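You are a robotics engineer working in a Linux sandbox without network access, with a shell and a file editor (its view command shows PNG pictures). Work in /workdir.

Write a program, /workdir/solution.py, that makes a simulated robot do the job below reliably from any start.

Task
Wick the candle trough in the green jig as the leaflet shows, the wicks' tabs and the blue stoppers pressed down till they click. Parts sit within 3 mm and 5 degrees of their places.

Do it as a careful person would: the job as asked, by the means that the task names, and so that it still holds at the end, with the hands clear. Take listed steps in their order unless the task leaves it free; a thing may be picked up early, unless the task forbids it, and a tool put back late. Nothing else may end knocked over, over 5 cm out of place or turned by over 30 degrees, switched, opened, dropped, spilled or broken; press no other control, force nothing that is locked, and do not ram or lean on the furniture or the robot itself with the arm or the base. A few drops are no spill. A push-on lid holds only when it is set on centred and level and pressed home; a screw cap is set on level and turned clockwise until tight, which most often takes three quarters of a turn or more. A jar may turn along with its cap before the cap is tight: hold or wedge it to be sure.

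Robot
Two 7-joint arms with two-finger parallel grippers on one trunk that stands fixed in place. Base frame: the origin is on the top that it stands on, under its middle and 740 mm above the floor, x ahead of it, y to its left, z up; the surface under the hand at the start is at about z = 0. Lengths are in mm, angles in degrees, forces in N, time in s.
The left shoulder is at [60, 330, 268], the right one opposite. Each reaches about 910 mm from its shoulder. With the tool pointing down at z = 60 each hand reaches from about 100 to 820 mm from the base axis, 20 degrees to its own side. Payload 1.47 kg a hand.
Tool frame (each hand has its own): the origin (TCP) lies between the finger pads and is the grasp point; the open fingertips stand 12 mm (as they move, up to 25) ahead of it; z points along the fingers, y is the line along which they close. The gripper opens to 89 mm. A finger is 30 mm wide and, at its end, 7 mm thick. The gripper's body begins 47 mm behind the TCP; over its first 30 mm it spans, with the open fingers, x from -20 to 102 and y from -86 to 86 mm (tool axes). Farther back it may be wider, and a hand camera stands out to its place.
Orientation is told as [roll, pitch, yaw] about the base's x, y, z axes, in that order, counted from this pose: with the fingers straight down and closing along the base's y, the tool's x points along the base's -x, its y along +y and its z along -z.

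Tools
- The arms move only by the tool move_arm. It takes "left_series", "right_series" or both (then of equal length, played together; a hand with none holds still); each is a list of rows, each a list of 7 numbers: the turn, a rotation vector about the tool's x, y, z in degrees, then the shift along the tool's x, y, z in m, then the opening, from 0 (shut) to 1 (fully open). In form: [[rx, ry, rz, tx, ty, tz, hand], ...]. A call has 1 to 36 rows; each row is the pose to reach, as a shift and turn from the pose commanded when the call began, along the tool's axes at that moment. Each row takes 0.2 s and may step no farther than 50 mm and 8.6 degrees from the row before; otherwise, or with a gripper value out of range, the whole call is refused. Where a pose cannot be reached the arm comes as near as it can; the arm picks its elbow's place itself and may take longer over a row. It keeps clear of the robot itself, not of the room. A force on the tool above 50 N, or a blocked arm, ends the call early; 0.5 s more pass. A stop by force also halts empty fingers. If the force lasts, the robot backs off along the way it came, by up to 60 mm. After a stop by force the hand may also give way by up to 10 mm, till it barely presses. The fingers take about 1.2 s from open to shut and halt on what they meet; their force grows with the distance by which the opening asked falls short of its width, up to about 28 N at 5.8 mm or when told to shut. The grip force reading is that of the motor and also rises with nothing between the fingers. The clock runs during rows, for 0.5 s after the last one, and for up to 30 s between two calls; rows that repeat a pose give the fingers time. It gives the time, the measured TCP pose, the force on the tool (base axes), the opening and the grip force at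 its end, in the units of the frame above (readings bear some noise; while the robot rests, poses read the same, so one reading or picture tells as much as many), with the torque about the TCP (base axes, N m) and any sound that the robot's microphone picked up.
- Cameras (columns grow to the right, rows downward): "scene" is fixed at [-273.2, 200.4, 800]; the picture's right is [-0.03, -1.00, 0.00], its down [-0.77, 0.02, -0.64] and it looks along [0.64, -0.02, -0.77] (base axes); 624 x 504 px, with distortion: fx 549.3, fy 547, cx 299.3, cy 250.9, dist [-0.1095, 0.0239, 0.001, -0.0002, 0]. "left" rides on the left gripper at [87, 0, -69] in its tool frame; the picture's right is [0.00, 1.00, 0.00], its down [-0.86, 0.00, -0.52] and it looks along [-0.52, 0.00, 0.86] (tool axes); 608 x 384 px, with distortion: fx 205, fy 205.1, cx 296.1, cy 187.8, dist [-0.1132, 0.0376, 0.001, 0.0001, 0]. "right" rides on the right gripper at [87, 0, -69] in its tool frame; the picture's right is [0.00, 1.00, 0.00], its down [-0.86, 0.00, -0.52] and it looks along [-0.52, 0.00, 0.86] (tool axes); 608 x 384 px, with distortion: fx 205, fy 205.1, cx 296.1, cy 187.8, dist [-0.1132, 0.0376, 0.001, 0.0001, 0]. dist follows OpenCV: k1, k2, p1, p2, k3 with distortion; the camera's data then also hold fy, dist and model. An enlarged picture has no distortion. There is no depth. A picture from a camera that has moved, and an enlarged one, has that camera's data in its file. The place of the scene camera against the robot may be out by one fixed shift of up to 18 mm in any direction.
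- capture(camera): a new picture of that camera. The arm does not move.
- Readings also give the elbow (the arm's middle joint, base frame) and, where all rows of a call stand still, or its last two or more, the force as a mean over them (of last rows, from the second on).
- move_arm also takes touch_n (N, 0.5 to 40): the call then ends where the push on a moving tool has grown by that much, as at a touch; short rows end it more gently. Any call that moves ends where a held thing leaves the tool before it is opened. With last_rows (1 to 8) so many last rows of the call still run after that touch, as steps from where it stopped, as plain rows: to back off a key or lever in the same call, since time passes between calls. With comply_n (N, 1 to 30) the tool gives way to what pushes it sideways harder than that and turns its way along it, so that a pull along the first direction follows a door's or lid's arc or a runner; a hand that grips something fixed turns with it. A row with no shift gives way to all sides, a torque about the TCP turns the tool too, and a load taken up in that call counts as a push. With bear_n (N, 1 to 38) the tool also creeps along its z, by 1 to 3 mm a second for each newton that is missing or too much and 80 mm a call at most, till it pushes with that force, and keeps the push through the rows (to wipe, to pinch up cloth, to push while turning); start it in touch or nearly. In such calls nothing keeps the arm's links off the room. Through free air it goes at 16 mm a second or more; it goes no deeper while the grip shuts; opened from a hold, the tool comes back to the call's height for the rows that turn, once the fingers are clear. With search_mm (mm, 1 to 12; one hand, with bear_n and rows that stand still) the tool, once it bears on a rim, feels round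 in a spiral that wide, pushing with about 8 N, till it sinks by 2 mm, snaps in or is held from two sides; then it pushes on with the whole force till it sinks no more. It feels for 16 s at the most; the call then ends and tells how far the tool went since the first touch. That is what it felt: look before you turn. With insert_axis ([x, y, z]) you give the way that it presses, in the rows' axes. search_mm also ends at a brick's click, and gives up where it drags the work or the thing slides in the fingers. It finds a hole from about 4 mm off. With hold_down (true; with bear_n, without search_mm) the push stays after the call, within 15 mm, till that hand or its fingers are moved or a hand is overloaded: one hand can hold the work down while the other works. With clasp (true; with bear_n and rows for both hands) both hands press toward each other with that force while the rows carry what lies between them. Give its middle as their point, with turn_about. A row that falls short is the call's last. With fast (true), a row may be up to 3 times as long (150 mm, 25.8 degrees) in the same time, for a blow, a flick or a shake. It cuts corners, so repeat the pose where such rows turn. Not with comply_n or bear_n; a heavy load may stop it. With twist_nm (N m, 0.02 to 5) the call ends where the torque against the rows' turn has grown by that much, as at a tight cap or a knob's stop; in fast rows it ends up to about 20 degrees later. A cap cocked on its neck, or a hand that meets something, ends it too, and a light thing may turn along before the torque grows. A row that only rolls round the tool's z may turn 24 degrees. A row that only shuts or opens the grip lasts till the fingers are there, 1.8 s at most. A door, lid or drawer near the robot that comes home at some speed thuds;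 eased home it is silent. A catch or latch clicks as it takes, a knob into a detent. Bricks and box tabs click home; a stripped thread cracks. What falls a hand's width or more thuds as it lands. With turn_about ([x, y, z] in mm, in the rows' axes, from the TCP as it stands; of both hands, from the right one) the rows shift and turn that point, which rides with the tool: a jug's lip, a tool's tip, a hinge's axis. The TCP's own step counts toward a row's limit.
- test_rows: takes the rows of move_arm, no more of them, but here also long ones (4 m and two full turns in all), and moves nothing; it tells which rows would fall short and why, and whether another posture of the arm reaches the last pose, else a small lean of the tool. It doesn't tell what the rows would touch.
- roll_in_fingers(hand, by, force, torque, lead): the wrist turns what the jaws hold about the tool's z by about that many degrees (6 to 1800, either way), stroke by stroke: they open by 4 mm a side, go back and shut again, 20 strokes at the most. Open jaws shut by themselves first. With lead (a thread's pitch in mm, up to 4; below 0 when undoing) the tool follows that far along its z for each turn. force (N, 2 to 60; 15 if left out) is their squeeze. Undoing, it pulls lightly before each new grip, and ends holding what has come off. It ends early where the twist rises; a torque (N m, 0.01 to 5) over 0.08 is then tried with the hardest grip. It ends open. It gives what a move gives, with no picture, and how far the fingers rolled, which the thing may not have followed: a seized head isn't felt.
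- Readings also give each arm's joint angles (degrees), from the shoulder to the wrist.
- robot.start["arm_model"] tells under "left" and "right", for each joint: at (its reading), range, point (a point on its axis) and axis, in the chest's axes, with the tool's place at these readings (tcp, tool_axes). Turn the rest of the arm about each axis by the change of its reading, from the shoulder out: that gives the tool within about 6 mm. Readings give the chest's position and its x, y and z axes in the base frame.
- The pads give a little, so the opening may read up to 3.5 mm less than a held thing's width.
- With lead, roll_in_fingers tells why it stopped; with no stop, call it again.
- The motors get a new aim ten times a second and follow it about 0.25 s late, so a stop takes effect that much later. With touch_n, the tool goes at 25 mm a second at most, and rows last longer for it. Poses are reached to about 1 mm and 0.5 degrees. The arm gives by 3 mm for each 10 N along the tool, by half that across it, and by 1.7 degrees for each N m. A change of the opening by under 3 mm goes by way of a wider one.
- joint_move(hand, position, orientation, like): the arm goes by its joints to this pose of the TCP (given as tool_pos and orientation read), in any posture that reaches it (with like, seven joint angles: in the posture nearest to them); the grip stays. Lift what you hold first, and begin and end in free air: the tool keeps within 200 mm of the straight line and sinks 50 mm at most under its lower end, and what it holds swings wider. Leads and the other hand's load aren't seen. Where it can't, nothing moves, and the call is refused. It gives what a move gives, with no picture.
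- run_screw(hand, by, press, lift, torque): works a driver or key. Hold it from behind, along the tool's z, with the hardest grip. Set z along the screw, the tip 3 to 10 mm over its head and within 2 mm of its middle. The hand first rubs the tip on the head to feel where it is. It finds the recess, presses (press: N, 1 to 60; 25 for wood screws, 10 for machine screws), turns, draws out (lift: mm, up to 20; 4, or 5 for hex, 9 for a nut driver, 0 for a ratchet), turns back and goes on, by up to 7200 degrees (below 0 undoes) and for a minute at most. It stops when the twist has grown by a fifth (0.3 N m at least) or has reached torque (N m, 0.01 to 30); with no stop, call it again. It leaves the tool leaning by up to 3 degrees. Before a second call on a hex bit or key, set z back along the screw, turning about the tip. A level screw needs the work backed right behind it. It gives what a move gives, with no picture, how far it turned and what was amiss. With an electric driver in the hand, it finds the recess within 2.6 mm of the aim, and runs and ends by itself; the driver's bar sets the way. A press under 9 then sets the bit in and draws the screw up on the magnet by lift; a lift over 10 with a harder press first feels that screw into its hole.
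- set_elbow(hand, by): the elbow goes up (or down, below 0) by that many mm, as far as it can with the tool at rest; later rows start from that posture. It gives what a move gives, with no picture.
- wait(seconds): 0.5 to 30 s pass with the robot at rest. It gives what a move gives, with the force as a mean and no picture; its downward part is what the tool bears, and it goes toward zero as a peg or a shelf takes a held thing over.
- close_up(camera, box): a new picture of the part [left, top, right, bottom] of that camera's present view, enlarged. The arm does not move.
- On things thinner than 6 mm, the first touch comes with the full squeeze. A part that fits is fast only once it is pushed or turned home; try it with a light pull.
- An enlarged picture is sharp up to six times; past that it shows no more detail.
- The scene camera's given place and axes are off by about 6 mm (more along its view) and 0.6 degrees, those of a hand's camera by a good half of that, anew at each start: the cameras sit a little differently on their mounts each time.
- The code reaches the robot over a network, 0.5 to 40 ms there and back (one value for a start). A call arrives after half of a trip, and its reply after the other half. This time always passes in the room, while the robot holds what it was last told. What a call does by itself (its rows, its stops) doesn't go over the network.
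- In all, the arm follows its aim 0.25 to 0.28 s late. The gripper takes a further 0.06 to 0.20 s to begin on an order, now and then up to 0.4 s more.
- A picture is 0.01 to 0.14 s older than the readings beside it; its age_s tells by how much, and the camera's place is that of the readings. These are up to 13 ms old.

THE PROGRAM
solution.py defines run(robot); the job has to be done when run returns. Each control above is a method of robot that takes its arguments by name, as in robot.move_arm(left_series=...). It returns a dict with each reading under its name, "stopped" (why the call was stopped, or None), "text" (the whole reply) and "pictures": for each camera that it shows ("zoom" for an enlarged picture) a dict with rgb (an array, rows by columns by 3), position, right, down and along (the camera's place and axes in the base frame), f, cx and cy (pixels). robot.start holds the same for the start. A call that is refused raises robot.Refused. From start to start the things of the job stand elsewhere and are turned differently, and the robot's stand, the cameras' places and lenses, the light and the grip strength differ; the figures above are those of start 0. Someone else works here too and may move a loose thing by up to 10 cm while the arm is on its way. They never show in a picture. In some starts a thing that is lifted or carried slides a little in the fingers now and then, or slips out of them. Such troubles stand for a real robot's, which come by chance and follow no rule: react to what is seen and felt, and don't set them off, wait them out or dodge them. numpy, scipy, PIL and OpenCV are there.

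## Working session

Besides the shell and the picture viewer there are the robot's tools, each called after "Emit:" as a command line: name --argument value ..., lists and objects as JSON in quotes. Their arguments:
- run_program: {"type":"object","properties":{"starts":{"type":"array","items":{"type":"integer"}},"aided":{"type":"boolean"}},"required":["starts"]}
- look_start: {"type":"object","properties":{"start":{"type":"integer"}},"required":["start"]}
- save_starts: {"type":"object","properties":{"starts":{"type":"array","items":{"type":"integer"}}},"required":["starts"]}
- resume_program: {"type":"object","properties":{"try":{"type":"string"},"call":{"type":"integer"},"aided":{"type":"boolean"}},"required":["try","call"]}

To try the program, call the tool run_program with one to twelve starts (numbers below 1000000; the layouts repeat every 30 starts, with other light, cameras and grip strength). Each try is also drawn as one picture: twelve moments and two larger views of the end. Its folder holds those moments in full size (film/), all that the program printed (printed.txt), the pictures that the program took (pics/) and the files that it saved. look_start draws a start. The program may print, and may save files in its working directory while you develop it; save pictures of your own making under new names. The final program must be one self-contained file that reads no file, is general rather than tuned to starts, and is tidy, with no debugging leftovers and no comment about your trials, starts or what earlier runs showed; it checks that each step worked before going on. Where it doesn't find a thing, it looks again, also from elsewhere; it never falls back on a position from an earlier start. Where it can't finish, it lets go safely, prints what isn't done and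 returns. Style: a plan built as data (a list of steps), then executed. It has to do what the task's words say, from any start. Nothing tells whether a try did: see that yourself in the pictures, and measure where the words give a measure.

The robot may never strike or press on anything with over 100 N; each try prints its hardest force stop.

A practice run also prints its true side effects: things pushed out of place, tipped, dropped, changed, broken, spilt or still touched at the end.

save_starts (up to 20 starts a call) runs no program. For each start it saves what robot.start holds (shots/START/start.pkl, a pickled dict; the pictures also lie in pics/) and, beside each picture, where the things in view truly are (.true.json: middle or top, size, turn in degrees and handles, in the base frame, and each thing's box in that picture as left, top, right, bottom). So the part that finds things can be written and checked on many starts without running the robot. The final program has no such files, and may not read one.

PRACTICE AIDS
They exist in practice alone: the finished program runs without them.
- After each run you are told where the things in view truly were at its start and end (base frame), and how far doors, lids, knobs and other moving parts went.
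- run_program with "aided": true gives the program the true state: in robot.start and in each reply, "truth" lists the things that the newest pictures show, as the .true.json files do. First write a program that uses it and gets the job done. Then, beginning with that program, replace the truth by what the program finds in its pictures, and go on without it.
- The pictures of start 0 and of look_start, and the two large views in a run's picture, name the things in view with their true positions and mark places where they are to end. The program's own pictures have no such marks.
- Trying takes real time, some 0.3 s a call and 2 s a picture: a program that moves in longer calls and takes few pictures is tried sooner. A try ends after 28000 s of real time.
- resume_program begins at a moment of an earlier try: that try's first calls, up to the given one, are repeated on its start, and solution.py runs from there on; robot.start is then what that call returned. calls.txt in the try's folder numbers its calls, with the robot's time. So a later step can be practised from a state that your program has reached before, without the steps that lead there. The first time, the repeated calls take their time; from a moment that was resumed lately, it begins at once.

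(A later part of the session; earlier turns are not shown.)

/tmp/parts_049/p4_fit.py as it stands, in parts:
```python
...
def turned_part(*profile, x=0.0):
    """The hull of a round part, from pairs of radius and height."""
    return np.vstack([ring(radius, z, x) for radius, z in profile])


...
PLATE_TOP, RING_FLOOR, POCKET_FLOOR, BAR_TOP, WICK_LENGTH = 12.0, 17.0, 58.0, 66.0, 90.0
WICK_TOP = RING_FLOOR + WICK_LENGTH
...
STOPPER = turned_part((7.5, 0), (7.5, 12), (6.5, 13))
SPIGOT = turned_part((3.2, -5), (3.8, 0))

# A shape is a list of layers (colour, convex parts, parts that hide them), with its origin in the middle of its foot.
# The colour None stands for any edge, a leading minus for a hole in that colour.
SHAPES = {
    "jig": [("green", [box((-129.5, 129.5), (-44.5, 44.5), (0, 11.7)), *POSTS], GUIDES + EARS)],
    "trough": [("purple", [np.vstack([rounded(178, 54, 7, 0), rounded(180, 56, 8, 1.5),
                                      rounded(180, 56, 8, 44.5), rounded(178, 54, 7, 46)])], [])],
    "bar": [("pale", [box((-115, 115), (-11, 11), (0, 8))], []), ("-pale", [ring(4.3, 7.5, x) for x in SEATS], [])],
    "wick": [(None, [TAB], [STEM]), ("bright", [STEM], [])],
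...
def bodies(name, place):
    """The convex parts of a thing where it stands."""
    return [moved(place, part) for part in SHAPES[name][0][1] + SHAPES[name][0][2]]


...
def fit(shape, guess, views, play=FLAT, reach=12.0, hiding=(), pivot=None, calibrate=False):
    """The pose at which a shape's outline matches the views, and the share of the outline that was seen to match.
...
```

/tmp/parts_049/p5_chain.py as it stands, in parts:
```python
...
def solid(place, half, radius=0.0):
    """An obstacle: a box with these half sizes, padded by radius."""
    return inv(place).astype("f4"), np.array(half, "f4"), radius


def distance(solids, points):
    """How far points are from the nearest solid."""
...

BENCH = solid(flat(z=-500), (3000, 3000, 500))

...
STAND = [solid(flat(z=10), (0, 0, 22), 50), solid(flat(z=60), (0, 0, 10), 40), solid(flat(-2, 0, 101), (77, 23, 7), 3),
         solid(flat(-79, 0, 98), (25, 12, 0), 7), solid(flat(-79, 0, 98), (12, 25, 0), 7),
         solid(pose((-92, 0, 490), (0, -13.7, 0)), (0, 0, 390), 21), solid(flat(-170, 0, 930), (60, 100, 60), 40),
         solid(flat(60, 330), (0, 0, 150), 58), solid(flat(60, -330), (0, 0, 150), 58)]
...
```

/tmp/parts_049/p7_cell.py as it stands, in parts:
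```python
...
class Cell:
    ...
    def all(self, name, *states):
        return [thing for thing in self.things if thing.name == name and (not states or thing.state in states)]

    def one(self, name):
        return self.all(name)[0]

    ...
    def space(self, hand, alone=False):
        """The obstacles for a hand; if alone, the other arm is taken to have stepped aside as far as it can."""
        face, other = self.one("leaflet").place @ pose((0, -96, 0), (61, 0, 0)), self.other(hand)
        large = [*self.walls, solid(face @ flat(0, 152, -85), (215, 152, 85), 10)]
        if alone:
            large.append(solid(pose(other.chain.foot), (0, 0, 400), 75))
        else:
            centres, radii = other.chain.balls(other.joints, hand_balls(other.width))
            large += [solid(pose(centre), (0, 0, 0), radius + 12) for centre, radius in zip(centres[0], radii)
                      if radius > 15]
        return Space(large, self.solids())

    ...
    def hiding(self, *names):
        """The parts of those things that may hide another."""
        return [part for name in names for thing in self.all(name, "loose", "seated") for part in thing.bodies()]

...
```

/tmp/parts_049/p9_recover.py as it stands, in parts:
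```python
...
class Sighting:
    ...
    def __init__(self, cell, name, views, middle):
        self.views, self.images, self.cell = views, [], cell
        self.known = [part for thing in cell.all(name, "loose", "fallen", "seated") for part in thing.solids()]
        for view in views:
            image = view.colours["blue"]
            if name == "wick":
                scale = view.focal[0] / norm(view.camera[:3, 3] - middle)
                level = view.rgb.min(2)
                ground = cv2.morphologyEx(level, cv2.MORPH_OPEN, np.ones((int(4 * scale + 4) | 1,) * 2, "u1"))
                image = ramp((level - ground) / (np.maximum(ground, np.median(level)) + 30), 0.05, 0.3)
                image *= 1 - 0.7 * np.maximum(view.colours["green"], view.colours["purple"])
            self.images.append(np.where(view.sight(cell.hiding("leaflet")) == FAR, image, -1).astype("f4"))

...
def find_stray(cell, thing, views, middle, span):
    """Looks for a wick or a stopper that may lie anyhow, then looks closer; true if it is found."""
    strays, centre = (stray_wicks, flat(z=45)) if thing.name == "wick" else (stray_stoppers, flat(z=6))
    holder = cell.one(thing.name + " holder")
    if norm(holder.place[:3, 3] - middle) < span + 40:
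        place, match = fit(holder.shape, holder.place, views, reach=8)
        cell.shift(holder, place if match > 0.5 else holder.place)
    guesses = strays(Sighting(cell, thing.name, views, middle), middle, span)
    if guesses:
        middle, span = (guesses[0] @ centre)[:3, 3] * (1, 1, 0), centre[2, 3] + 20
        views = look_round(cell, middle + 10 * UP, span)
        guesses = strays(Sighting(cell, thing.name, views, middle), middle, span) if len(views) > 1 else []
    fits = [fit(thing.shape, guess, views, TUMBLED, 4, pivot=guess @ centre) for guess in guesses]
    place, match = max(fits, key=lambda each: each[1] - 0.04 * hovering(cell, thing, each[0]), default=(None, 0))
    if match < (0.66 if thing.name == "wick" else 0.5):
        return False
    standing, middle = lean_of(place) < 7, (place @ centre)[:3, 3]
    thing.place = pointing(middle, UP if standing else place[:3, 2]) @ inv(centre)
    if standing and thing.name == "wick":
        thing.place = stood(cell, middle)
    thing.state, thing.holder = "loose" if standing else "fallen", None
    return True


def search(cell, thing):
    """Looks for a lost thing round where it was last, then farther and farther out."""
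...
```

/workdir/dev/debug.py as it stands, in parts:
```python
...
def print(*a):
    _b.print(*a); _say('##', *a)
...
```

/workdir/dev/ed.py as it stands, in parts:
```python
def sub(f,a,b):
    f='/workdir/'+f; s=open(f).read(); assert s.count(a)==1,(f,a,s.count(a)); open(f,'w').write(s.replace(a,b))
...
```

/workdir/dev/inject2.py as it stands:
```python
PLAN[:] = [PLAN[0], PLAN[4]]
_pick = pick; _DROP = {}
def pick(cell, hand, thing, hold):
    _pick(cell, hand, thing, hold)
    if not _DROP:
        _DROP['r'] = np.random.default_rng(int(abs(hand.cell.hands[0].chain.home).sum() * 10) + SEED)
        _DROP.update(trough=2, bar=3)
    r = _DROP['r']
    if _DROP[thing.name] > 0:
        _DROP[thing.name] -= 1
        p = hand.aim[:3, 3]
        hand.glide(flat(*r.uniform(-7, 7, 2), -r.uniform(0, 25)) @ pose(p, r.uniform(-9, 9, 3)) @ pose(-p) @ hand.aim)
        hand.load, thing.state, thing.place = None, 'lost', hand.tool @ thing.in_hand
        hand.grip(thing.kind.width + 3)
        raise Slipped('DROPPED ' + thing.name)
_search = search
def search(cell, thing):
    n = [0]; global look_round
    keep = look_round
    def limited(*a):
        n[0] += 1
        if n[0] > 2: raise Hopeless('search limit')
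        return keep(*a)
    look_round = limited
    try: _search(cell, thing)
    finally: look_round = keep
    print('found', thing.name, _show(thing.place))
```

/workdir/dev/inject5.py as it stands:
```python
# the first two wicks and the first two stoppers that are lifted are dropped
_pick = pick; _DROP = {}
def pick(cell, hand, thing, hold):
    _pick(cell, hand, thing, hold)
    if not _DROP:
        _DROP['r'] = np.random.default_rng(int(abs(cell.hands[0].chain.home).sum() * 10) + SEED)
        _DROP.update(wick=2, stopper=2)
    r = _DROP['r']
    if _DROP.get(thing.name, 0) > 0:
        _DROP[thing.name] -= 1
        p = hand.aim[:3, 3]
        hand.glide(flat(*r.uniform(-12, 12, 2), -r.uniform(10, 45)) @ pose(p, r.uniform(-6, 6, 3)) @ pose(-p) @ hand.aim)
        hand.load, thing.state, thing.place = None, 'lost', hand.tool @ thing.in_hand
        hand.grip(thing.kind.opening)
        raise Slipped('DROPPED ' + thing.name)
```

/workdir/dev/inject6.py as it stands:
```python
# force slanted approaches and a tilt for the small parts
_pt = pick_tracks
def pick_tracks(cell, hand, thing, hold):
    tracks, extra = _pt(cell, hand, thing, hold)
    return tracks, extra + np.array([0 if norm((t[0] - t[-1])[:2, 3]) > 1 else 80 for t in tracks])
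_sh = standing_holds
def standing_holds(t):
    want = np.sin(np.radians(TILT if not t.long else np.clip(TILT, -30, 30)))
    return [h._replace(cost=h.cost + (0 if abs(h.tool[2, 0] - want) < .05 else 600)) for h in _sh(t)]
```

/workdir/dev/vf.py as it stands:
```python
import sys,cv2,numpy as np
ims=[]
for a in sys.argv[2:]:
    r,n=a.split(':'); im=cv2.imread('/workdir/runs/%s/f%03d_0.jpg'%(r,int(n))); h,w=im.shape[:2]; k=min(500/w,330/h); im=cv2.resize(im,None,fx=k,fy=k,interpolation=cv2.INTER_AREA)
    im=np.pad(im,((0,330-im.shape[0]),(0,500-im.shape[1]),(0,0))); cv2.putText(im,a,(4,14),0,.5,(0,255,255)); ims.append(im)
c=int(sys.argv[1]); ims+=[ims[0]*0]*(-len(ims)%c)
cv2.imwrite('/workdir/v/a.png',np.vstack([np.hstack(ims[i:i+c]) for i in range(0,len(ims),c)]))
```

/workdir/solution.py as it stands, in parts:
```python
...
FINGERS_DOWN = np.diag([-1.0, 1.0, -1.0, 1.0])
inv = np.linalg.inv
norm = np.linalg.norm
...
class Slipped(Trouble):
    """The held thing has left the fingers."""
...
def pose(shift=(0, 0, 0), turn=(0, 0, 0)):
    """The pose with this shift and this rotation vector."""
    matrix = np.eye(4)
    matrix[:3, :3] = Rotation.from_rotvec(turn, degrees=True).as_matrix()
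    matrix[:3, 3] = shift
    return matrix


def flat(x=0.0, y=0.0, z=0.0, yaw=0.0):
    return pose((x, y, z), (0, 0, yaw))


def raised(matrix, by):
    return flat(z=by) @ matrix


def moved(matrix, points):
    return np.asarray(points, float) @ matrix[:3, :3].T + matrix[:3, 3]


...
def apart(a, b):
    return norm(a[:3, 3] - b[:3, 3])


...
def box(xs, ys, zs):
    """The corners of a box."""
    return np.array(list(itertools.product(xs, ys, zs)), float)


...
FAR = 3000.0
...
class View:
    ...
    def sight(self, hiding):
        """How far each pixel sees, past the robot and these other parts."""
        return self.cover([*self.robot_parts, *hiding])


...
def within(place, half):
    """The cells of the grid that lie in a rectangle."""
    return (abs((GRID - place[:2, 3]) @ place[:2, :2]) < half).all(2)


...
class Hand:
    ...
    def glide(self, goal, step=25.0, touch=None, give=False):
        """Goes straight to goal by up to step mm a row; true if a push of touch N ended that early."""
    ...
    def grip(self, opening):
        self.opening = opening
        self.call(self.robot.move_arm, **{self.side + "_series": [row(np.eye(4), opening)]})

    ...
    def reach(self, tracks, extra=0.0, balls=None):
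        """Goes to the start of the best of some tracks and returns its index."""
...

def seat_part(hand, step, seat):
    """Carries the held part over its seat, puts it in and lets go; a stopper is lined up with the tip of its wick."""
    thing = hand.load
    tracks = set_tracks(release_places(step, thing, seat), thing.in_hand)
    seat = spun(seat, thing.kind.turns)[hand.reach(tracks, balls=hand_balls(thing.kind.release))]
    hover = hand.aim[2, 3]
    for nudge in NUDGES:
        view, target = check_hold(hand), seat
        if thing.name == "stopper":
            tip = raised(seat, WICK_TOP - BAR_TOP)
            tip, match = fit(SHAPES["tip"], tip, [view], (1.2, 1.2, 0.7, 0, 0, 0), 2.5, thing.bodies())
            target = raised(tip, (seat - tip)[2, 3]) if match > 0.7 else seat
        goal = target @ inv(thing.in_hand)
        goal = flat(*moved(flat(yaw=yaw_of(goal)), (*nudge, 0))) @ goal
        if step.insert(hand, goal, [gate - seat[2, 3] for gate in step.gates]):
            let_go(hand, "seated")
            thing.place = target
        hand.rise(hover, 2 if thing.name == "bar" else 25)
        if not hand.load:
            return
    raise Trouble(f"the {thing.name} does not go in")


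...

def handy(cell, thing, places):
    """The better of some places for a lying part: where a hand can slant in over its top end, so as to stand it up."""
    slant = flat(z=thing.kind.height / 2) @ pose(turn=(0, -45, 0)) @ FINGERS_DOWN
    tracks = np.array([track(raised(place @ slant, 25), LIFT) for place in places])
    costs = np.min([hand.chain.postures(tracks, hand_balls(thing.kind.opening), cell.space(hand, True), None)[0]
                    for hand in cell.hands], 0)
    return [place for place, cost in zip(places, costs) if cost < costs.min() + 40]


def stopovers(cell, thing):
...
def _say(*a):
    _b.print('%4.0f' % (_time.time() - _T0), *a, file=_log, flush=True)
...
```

```bash
cd /workdir && python - <<'E'
import glob,re,numpy as np
R=[]
for f in sorted(glob.glob('runs/04[3-9]_*/log.txt')+glob.glob('runs/052_*/log.txt')):
    for l in open(f):
        m=re.search(r'fit(\d+) tip q([\d.]+) .* d \[(.*)\]',l)
        if m: R.append((f.split('/')[1],int(m[1]),float(m[2]),*map(float,m[3].split())))
a=np.array([r[2:] for r in R]); d=np.hypot(a[:,1],a[:,2])
print(len(R),'d pct',np.percentile(d,[50,90,95,99]),'q pct',np.percentile(a[:,0],[1,5,10,50]))
for r,x in zip(R,d):
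    if x>1.3 or r[2]<0.85: print(r,'%.1f'%x)
E
python dev/vf.py 2 052_start286:31 052_start286:29
```

```text
247 d pct [0.56008928 1.19230416 1.36867686 2.15886791] q pct [0.   0.   0.   0.91]
('043_start103', 43, 0.78, 0.16, 1.22, -0.28) 1.2
('043_start103', 112, 0.0, 0.0, 0.0, 0.0) 0.0
('043_start104', 71, 0.0, 0.0, 0.0, 0.0) 0.0
('043_start105', 37, 0.75, 0.22, -0.05, -0.01) 0.2
('043_start105', 83, 0.0, 0.0, 0.0, 0.0) 0.0
('043_start106', 31, 0.82, -0.49, -0.2, -0.2) 0.5
('043_start106', 37, 0.59, 1.0, 1.14, 0.57) 1.5
('043_start106', 82, 0.0, 0.0, 0.0, 0.0) 0.0
('043_start107', 81, 0.0, 0.0, 0.0, 0.0) 0.0
('043_start67', 45, 0.8, 1.59, 0.07, -0.1) 1.6
('043_start67', 50, 0.94, 1.02, 1.09, 0.21) 1.5
('043_start72', 67, 0.0, 0.0, 0.0, 0.0) 0.0
('043_start73', 77, 0.0, 0.0, 0.0, 0.0) 0.0
('043_start74', 74, 0.65, -0.42, -1.01, -0.09) 1.1
('043_start91', 37, 0.76, 0.48, -0.51, -0.16) 0.7
('043_start91', 97, 0.0, 0.0, 0.0, 0.0) 0.0
('043_start91', 102, 0.96, -1.3, -0.36, -0.2) 1.3
('043_start95', 95, 0.0, 0.0, 0.0, 0.0) 0.0
('043_start98', 117, 0.0, 0.0, 0.0, 0.0) 0.0
('045_start142', 45, 0.71, -0.89, -0.64, 0.2) 1.1
('045_start143', 42, 0.38, -1.29, -1.7, 0.6) 2.1
('045_start148', 37, 0.9, 0.89, 1.03, 0.24) 1.4
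('045_start27', 57, 0.45, 1.27, -0.14, 0.31) 1.3
('046_start60', 126, 0.0, 0.0, 0.0, 0.0) 0.0
('046_start60', 128, 0.0, 0.0, 0.0, 0.0) 0.0
('046_start60', 130, 0.0, 0.0, 0.0, 0.0) 0.0
('046_start60', 132, 0.0, 0.0, 0.0, 0.0) 0.0
('046_start62', 52, 0.95, -0.43, -1.34, -0.04) 1.4
('046_start62', 54, 0.99, -0.47, -1.44, -0.05) 1.5
('046_start64', 132, 0.0, 0.0, 0.0, 0.0) 0.0
('046_start64', 134, 0.0, 0.0, 0.0, 0.0) 0.0
('046_start64', 136, 0.0, 0.0, 0.0, 0.0) 0.0
('046_start64', 138, 0.0, 0.0, 0.0, 0.0) 0.0
('046_start64', 183, 0.0, 0.0, 0.0, 0.0) 0.0
('046_start64', 205, 0.0, 0.0, 0.0, 0.0) 0.0
('046_start64', 207, 0.0, 0.0, 0.0, 0.0) 0.0
('046_start64', 209, 0.0, 0.0, 0.0, 0.0) 0.0
('046_start64', 211, 0.0, 0.0, 0.0, 0.0) 0.0
('046_start64', 213, 0.0, 0.0, 0.0, 0.0) 0.0
('046_start64', 215, 0.0, 0.0, 0.0, 0.0) 0.0
('046_start64', 217, 0.0, 0.0, 0.0, 0.0) 0.0
('046_start64', 219, 0.0, 0.0, 0.0, 0.0) 0.0
('046_start65', 86, 0.66, -0.89, 0.41, 0.02) 1.0
('046_start65', 89, 0.0, 0.0, 0.0, 0.0) 0.0
('046_start66', 96, 0.58, -2.18, -0.01, 0.32) 2.2
('046_start66', 118, 0.0, 0.0, 0.0, 0.0) 0.0
('046_start66', 122, 0.0, 0.0, 0.0, 0.0) 0.0
('046_start68', 142, 0.0, 0.0, 0.0, 0.0) 0.0
('046_start69', 102, 0.82, -0.53, 0.14, -0.05) 0.5
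('046_start71', 106, 0.0, 0.0, 0.0, 0.0) 0.0
('046_start71', 110, 0.67, -0.28, -0.89, -0.09) 0.9
('046_start76', 132, 0.78, -0.56, 0.44, -0.11) 0.7
('046_start76', 136, 0.0, 0.0, 0.0, 0.0) 0.0
('046_start76', 144, 0.83, 0.28, -0.47, -0.06) 0.5
('047_start106', 64, 0.0, 0.0, 0.0, 0.0) 0.0
('047_start106', 91, 0.0, 0.0, 0.0, 0.0) 0.0
('047_start16', 38, 0.72, -0.9, -0.6, -0.35) 1.1
('047_start60', 131, 0.76, 0.27, 0.93, -0.32) 1.0
('047_start61', 34, 0.0, 0.0, 0.0, 0.0) 0.0
('047_start61', 39, 0.0, 0.0, 0.0, 0.0) 0.0
('047_start61', 44, 0.0, 0.0, 0.0, 0.0) 0.0
('047_start62', 44, 0.84, 0.45, 0.31, -0.21) 0.5
('047_start64', 33, 0.0, 0.0, 0.0, 0.0) 0.0
('047_start64', 38, 0.0, 0.0, 0.0, 0.0) 0.0
('047_start64', 43, 0.0, 0.0, 0.0, 0.0) 0.0
('047_start66', 34, 0.68, 0.5, -0.29, 0.08) 0.6
('047_start66', 39, 0.76, 0.32, -0.32, 0.05) 0.5
('047_start66', 44, 0.73, 0.09, -0.13, 0.02) 0.2
('047_start69', 40, 0.0, 0.0, 0.0, 0.0) 0.0
('047_start69', 45, 0.0, 0.0, 0.0, 0.0) 0.0
('047_start69', 50, 0.0, 0.0, 0.0, 0.0) 0.0
('047_start71', 50, 0.76, 0.27, -0.12, 0.05) 0.3
('047_start76', 37, 0.77, -0.23, -0.52, -0.14) 0.6
('047_start76', 43, 0.83, 0.21, -0.9, -0.13) 0.9
('048_start131', 41, 0.82, -0.24, 0.45, -0.05) 0.5
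('048_start132', 65, 0.0, 0.0, 0.0, 0.0) 0.0
('048_start135', 33, 0.75, 0.44, 0.56, -0.16) 0.7
('048_start135', 38, 0.75, 0.25, 0.58, -0.12) 0.6
('048_start135', 43, 0.66, 0.46, 0.5, -0.15) 0.7
('048_start136', 31, 0.81, -0.04, -0.43, -0.13) 0.4
('048_start136', 37, 0.66, 0.92, 1.21, 0.56) 1.5
('048_start137', 31, 0.69, -1.2, 0.02, 0.01) 1.2
('048_start137', 36, 0.78, -0.24, 0.06, 0.02) 0.2
('048_start138', 32, 0.76, 0.14, -0.2, -0.01) 0.2
('048_start150', 42, 0.84, -0.81, -0.31, 0.14) 0.9
('048_start151', 42, 0.76, 0.47, 0.02, -0.01) 0.5
('048_start166', 32, 0.68, -0.79, -0.41, -0.23) 0.9
('048_start166', 38, 0.63, 0.96, 0.98, 0.52) 1.4
('052_start277', 34, 0.78, 0.71, -0.13, -0.02) 0.7
('052_start277', 45, 0.75, -0.33, 0.5, 0.04) 0.6
('052_start286', 31, 0.77, 0.12, -2.45, -0.61) 2.5
('052_start286', 71, 0.0, 0.0, 0.0, 0.0) 0.0
('052_start286', 77, 0.66, 0.77, 1.36, 0.59) 1.6
('052_start307', 32, 0.77, 0.27, 0.02, 0.0) 0.3
('052_start307', 43, 0.77, 0.02, 0.85, 0.21) 0.9
('052_start316', 33, 0.83, 0.15, -0.42, -0.06) 0.4
('052_start337', 32, 0.8, 0.12, -0.3, 0.07) 0.3
('052_start337', 34, 0.75, 0.22, -0.14, 0.01) 0.3
('052_start337', 45, 0.83, 0.24, -0.44, -0.01) 0.5
('052_start346', 31, 0.6, 0.73, -1.81, -0.25) 2.0
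('052_start367', 32, 0.76, 0.42, -0.15, -0.01) 0.4
('052_start367', 43, 0.54, 1.54, 2.22, 0.97) 2.7
```

View /workdir/v/a.png

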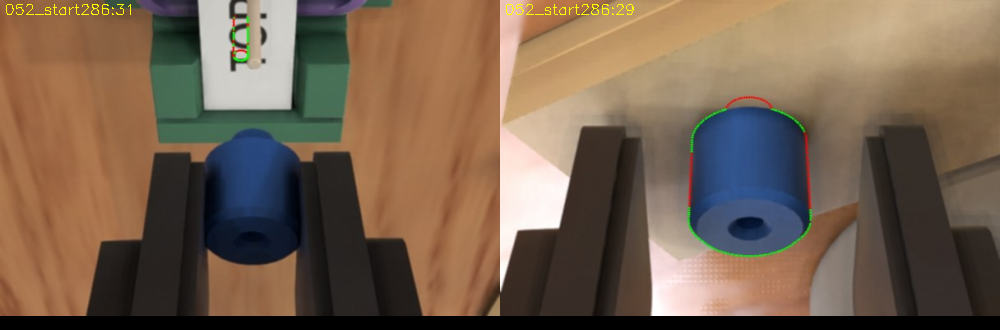

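```bash
cd /workdir && python - <<'E'
import glob,os
run='runs/051_start286'
pics=sorted([int(os.path.basename(f).split('_')[0]) for f in glob.glob(run+'/pics/*.png')]); pics=[p for p in pics if p]
calls=[l.split() for l in open(run+'/calls.txt')]
pc=[int(c[0]) for c in calls if c[-1] in('capture','close_up')]
print(len(pics),len(pc))
m=dict(zip(pics,pc)); print(m[388],m[425],m[455])
for n in (m[388],m[425],m[455]+3): print([' '.join(c) for c in calls[n-4:n+7]])
E
cat > /tmp/show.py <<'E'
def run(robot):
    print(robot.start["text"][:1400])
    r = robot.capture(camera="scene"); r = robot.capture(camera="left")
E
cp /tmp/show.py solution.py
```

```text
102 102
345 380 409
['342 475.4 s joint_move', '343 475.4 s test_rows', '344 476.9 s wait', '345 477.0 s close_up', '346 479.3 s move_arm', '347 482.5 s move_arm', '348 483.9 s move_arm', '349 486.5 s move_arm', '350 487.9 s joint_move', '351 489.4 s wait', '352 489.5 s close_up']
['377 529.6 s joint_move', '378 529.6 s test_rows', '379 531.1 s wait', '380 531.2 s close_up', '381 533.5 s move_arm', '382 536.8 s move_arm', '383 537.9 s move_arm', '384 540.5 s move_arm', '385 542.2 s joint_move', '386 543.7 s wait', '387 543.8 s close_up']
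['409 572.5 s close_up', '410 580.6 s joint_move', '411 582.9 s joint_move', '412 584.4 s joint_move', '413 586.4 s joint_move', '414 587.2 s move_arm', '415 588.6 s joint_move', '416 590.0 s joint_move', '417 591.6 s wait', '418 591.6 s capture', '419 594.3 s joint_move']
```

Emit:
resume_program --try "051_start286" --call 347 --aided true

```text
start 286: the program ran to its end; ended at 479 s after 2 calls; force stops 0; side effects: wk rest is still touched; picture: runs/053_start286/film.png
truly, at the start (base frame, mm): candle trough middle [460.0, 275.0, 23.0], turned -140.0 degrees; centring bar middle [389.0, 429.0, 16.0], turned -140.0 degrees; trough wick middle [136.0, -97.0, 51.0], turned -143.0 degrees; wick stopper middle [-5.0, 112.0, 18.0], turned -136.0 degrees; trough wick middle [100.0, -124.0, 51.0], turned -143.0 degrees; wick stopper middle [-38.0, 82.0, 18.0], turned -136.0 degrees; trough wick middle [64.0, -151.0, 51.0], turned -143.0 degrees; wick stopper middle [-72.0, 52.0, 18.0], turned -136.0 degrees; leaflet middle [469.0, -37.0, 133.0], turned -146.0 degrees; wick holder middle [100.0, -124.0, 7.0], turned -143.0 degrees; bar rest middle [381.0, 439.0, 6.0], turned -140.0 degrees
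truly, at the end (base frame, mm): candle trough middle [257.0, 133.0, 35.0], turned -135.0 degrees; centring bar middle [256.0, 133.0, 62.0], turned -135.0 degrees; trough wick middle [218.0, 94.0, 62.0], turned -135.0 degrees; wick stopper middle [-5.0, 112.0, 18.0], turned -136.0 degrees; wick stopper middle [-38.0, 82.0, 18.0], turned -136.0 degrees; trough wick middle [296.0, 172.0, 64.0], turned -75.0 degrees; wick stopper middle [293.0, 161.0, 73.0], turned -16.0 degrees; bar rest middle [381.0, 439.0, 6.0], turned -140.0 degrees
time_s: 478.4
left_tool_pos: [370.1, 590.8, 32.9]
left_orientation: [0.0, -44.8, 134.2]
left_force: [-0.7, -0.1, 0.5]
left_moment: [-0.08, -0.05, -0.01]
left_gripper_width: 26.9
left_grip_force: 0.1
left_joint angles: [-17.0, 23.2, -4.2, 128.1, -46.5, 59.7, -31.5]
left_elbow: [214.3, 380.8, 516.3]
right_tool_pos: [-34.5, -144.3, 656.8]
right_orientation: [22.2, -32.2, 44.2]
right_force: [-0.8, -0.7, -0.4]
right_moment: [0.01, -0.01, 0.0]
right_gripper_width: 88.9
right_grip_force: 0.0
right_joint angles: [86.1, -48.2, 14.8, 88.1, -0.2, 102.2, -131.0]
right_elbow: [34.4, -512.4, 503.7]
left joints allow a turn about the tool's z of: [150.0, -280.0]
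chest position: [-0.0, 0.0, 268.0]
chest axes: [[1.0, 0.0, 0.0], [0.0, 1.0, 0.0], [0.0, 0.0, 1.0]]
stopped in row 13 (left hand): the force on the tool changed by as much as was asked; the commanded pose now lies on the row's line, as far along as the tool got
```

```bash
cd /workdir && cat dev/ed.py && cat dev/inject.py && python - <<'E'
exec(open('/workdir/dev/ed.py').read())
import inspect
E
grep -n "space.large\|\.large" parts/*.py
```

```text
def sub(f,a,b):
    f='/workdir/'+f; s=open(f).read(); assert s.count(a)==1,(f,a,s.count(a)); open(f,'w').write(s.replace(a,b))
def between(f,a,b,new):
    f='/workdir/'+f; s=open(f).read(); i=s.index(a); j=s.index(b,i) if b else len(s); open(f,'w').write(s[:i]+new+s[j:])
_pick = pick; _DROP = {}
def pick(cell, hand, thing, hold):
    _pick(cell, hand, thing, hold)
    if not _DROP:
        _DROP['r'] = r = np.random.default_rng(int(abs(cell.hands[0].chain.home).sum() * 10) + SEED)
        _DROP.update(wick=r.integers(3), stopper=r.integers(3))
    r = _DROP['r']
    if thing.name in _DROP:
        _DROP[thing.name] -= 1
        if _DROP[thing.name] == -1:
            p = hand.aim[:3, 3]
            hand.glide(flat(*r.uniform(-7, 7, 2), -r.uniform(10, 45)) @ pose(p, r.uniform(-6, 6, 3)) @ pose(-p) @ hand.aim)
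            hand.load, thing.state, thing.place = None, 'lost', hand.tool @ thing.in_hand
            hand.grip(thing.kind.opening)
            raise Slipped('DROPPED ' + thing.name)
parts/p5_chain.py:135:        large = distance(space.large, centres) - radii
parts/p7_cell.py:147:        score = 4 * np.minimum(free, 70) + np.minimum(distance(space.large + STAND, points + 100 * UP), 200)
parts/p7_cell.py:195:        return distance(STAND + self.space(hand, True).large, rays).min(1) > 6
parts/p8_take.py:173:                        for solids in (STAND + space.large, space.small))
```

```bash
cd /workdir && python - <<'E'
exec(open('/workdir/dev/ed.py').read())
sub('parts/p4_fit.py','SPIGOT = turned_part((3.2, -5), (3.8, 0))\n','''SPIGOT = turned_part((3.2, -5), (3.8, 0))
FACE = pose((0, -96, 0), (61, 0, 0))  # the leaflet's face, from its lower edge
PRINT = moved(FACE, box(np.linspace(-210, 210, 8), np.linspace(30, 304, 6), (0,)))
''')
sub('parts/p5_chain.py','''BENCH = solid(''','''def leeway(space, centres, radii):
    """How far balls are from the large solids; down at the bench, a fingertip may use up the padding of those."""
    return distance(space.large, centres) - radii + 22 * ((radii < 8) & (centres[..., 2] < 70))


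BENCH = solid(''')
sub('parts/p5_chain.py','large = distance(space.large, centres) - radii\n        large[:, link == 1]','large = leeway(space, centres, radii)\n        large[:, link == 1]')
sub('parts/p7_cell.py','self.one("leaflet").place @ pose((0, -96, 0), (61, 0, 0)), self.other','self.one("leaflet").place @ FACE, self.other')
sub('parts/p7_cell.py','return distance(STAND + self.space(hand, True).large, rays).min(1) > 6','return np.minimum(distance(STAND, rays), leeway(self.space(hand, True), rays, 0)).min(1) > 6')
sub('parts/p9_recover.py','''        for view in views:
            image = view.colours["blue"]''','''        lookalike = cell.hiding("leaflet") if name == "wick" else [moved(cell.one("leaflet").place, PRINT)]
        for view in views:
            image = view.colours["blue"]''')
sub('parts/p9_recover.py','view.sight(cell.hiding("leaflet")) == FAR, image','view.sight(lookalike) == FAR, image')
sub('parts/p9_recover.py','''    if match < (0.66 if thing.name == "wick" else 0.5):
        return False
''','''    fellows = cell.all(thing.name, "loose", "fallen", "seated")
    if match < (0.66 if thing.name == "wick" else 0.5) or any(apart(place, each.place) < 12 for each in fellows):
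        return False
''')
import glob
f=[p for p in glob.glob('/workdir/parts/*.py') if 'def seat_part' in open(p).read()][0].replace('/workdir/','')
sub(f,'''            tip = raised(seat, WICK_TOP - BAR_TOP)
            tip, match = fit(SHAPES["tip"], tip, [view], (1.2, 1.2, 0.7, 0, 0, 0), 2.5, thing.bodies())
            target = raised(tip, (seat - tip)[2, 3]) if match > 0.7 else seat
''','''            plumb = raised(seat, WICK_TOP - BAR_TOP)
            tip, match = fit(SHAPES["tip"], plumb, [view], (1.2, 1.2, 0.7, 0, 0, 0), 2.5, thing.bodies())
            if match > 0.55 + 0.15 * apart(tip, plumb):  # a poor match far off may be the lettering on the bar
                target = raised(tip, (seat - tip)[2, 3])
''')
f=[p for p in glob.glob('/workdir/parts/*.py') if 'def handy' in open(p).read()][0].replace('/workdir/','')
sub(f,'''    """The better of some places for a lying part: where a hand can slant in over its top end, so as to stand it up."""
''','''    """The better of some places for a lying part: where a hand can slant in over its top end, so as to stand it up.

    Its camera then hangs low, and should have bare bench under it.
    """
''')
sub(f,'''                    for hand in cell.hands], 0)
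    return [place for place, cost in zip(places, costs)''','''                    for hand in cell.hands], 0)
    for index, camera in enumerate(tracks[:, -1] @ cell.active.mount):
        costs[index] += 0.5 * (~cell.bare & within(flat(*camera[:2, 3]), (50, 50))).sum()
    return [place for place, cost in zip(places, costs)''')
E
cat > dev/inject7.py <<'E'
_pick = pick; _DROP = {}
def pick(cell, hand, thing, hold):
    _pick(cell, hand, thing, hold)
    if thing.name != 'stopper' or _DROP: return
    _DROP['r'] = r = np.random.default_rng(int(abs(cell.hands[0].chain.home).sum() * 10) + SEED)
    L = cell.one('leaflet').place
    if SEED <= 4:
        s = min((-1, 1), key=lambda s: norm(moved(L, (s * 220, -60, 0))[:2] - hand.chain.foot[:2] * 0.5 - (200, 0)))
        edges = [L @ flat(s * 210, y, 0, 0 if s > 0 else 180) for y in (r.uniform(-80, 0), -70, -85)]
    else:
        edges = [L @ flat(x, -96, 0, -90) for x in r.uniform(-190, 190, 8)]
    # edge frame: x points away from the leaflet
    gap = 8 if SEED <= 4 else 7
    tools = [e @ flat(gap, 0, 7) @ pose(turn=(0, t, 0)) @ flat(yaw=k) @ FINGERS_DOWN @ pose(-moved(thing.in_hand, (0, 0, 2))) for e in edges for t in (42,) for k in (0, 180)]
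    tools = [raised(t, max(0, 4 - moved(t, box((-15, 15), (0,), (25,)))[:, 2].min())) for t in tools]
    tracks = [[t @ flat(z=-170), t @ flat(z=-100), t @ flat(z=-50)] for t in tools]
    try:
        i = hand.reach(tracks)
    except Trouble as t:
        _say('## could not inject', t); return
    hand.glide(tools[i] @ flat(z=-30)); hand.glide(tools[i], 4, touch=4)
    hand.load, thing.state, thing.place = None, 'lost', hand.tool @ thing.in_hand
    hand.grip(22)
    hand.glide(hand.aim @ flat(z=-120))
    raise Slipped('DROPPED ' + thing.name)
_fs7 = find_stray
def find_stray(cell, thing, views, middle, span):
    found = _fs7(cell, thing, views, middle, span)
    if found: _say('## in leaflet frame', moved(inv(cell.one('leaflet').place) @ thing.place, (0, 0, 6)))
    return found
E
sed -i "s|^T={key|for k in range(1,9): MODES['leaf%d'%k]='SEED=%d\\\\n'%k+open('/workdir/dev/inject7.py').read()\nT={key|" dev/mix.py
python dev/mix.py 277=leaf1 307=leaf2 337=leaf5 316=leaf3 346=leaf6 60=leaf1 61=leaf2 62=leaf3 63=leaf4 65=leaf7 77=leaf2 286=none && awk 'length>120' parts/*.py; python -c "import ast;ast.parse(open('/workdir/solution.py').read())"
```

```text
Traceback (most recent call last):
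  File "/workdir/dev/mix.py", line 16, in <module>
    T={key(int(a.split('=')[0])):MODES[a.split('=')[1]] for a in sys.argv[1:]}
       ~~~^^^^^^^^^^^^^^^^^^^^^^
  File "/workdir/dev/mix.py", line 5, in key
    st=pickle.load(open(f[0],'rb')) if f else pickle.load(open(sorted(glob.glob('/workdir/runs/*_start%d/s01*.pkl'%s))[-1],'rb'))['start']
                                                               ~~~~~~~~~~~~~~~~~~~~~~~~~~~~~~~~~~~~~~~~~~~~~~~~~~~~~~~^^^^
IndexError: list index out of range
```

```bash
cd /workdir && sed -i 's|/s01\*.pkl|/s0[0-9][0-9].pkl|' dev/mix.py && python dev/mix.py 277=leaf1 307=leaf2 337=leaf5 316=leaf3 346=leaf6 60=leaf1 61=leaf2 62=leaf3 63=leaf4 65=leaf7 77=leaf2 286=none && awk 'length>120' parts/*.py; python -c "import ast;ast.parse(open('/workdir/solution.py').read())"; ls runs/052_start307 | grep '^s' | head -3
```

```text
s010.pkl
s065.pkl
s102.pklTraceback (most recent call last):
  File "/workdir/dev/mix.py", line 16, in <module>
    T={key(int(a.split('=')[0])):MODES[a.split('=')[1]] for a in sys.argv[1:]}
       ~~~^^^^^^^^^^^^^^^^^^^^^^
  File "/workdir/dev/mix.py", line 5, in key
    st=pickle.load(open(f[0],'rb')) if f else pickle.load(open(sorted(glob.glob('/workdir/runs/*_start%d/s0[0-9][0-9].pkl'%s))[-1],'rb'))['start']
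                                                               ~~~~~~~~~~~~~~~~~~~~~~~~~~~~~~~~~~~~~~~~~~~~~~~~~~~~~~~~~~~~~~~^^^^
IndexError: list index out of range
```

```bash
cd /workdir && for s in 277 307 337 316 346 60 61 62 63 64 65 66 67 68 69 71 72 73 76 77 78 286 91 103 106 107; do echo -n "$s:$(ls runs/*_start$s/s0[0-9][0-9].pkl 2>/dev/null | wc -l) "; done
```

```text
277:2 307:2 337:2 316:2 346:2 60:5 61:10 62:7 63:0 64:6 65:7 66:10 67:7 68:11 69:7 71:9 72:2 73:3 76:5 77:4 78:2 286:3 91:5 103:8 106:4 107:4 
```

```bash
cd /workdir && python dev/mix.py 277=leaf1 307=leaf2 337=leaf5 316=leaf3 346=leaf6 60=leaf1 61=leaf2 62=leaf3 64=leaf4 65=leaf7 77=leaf2 286=none && awk 'length>120' parts/*.py; python -c "import ast;ast.parse(open('/workdir/solution.py').read())"; wc -l solution.py
```

```text
1869 solution.py
[66885, 68200, 71246, 72631, 72793, 78151, 78480, 81245, 81256, 81476, 81738, 81918]
1869 solution.py
```

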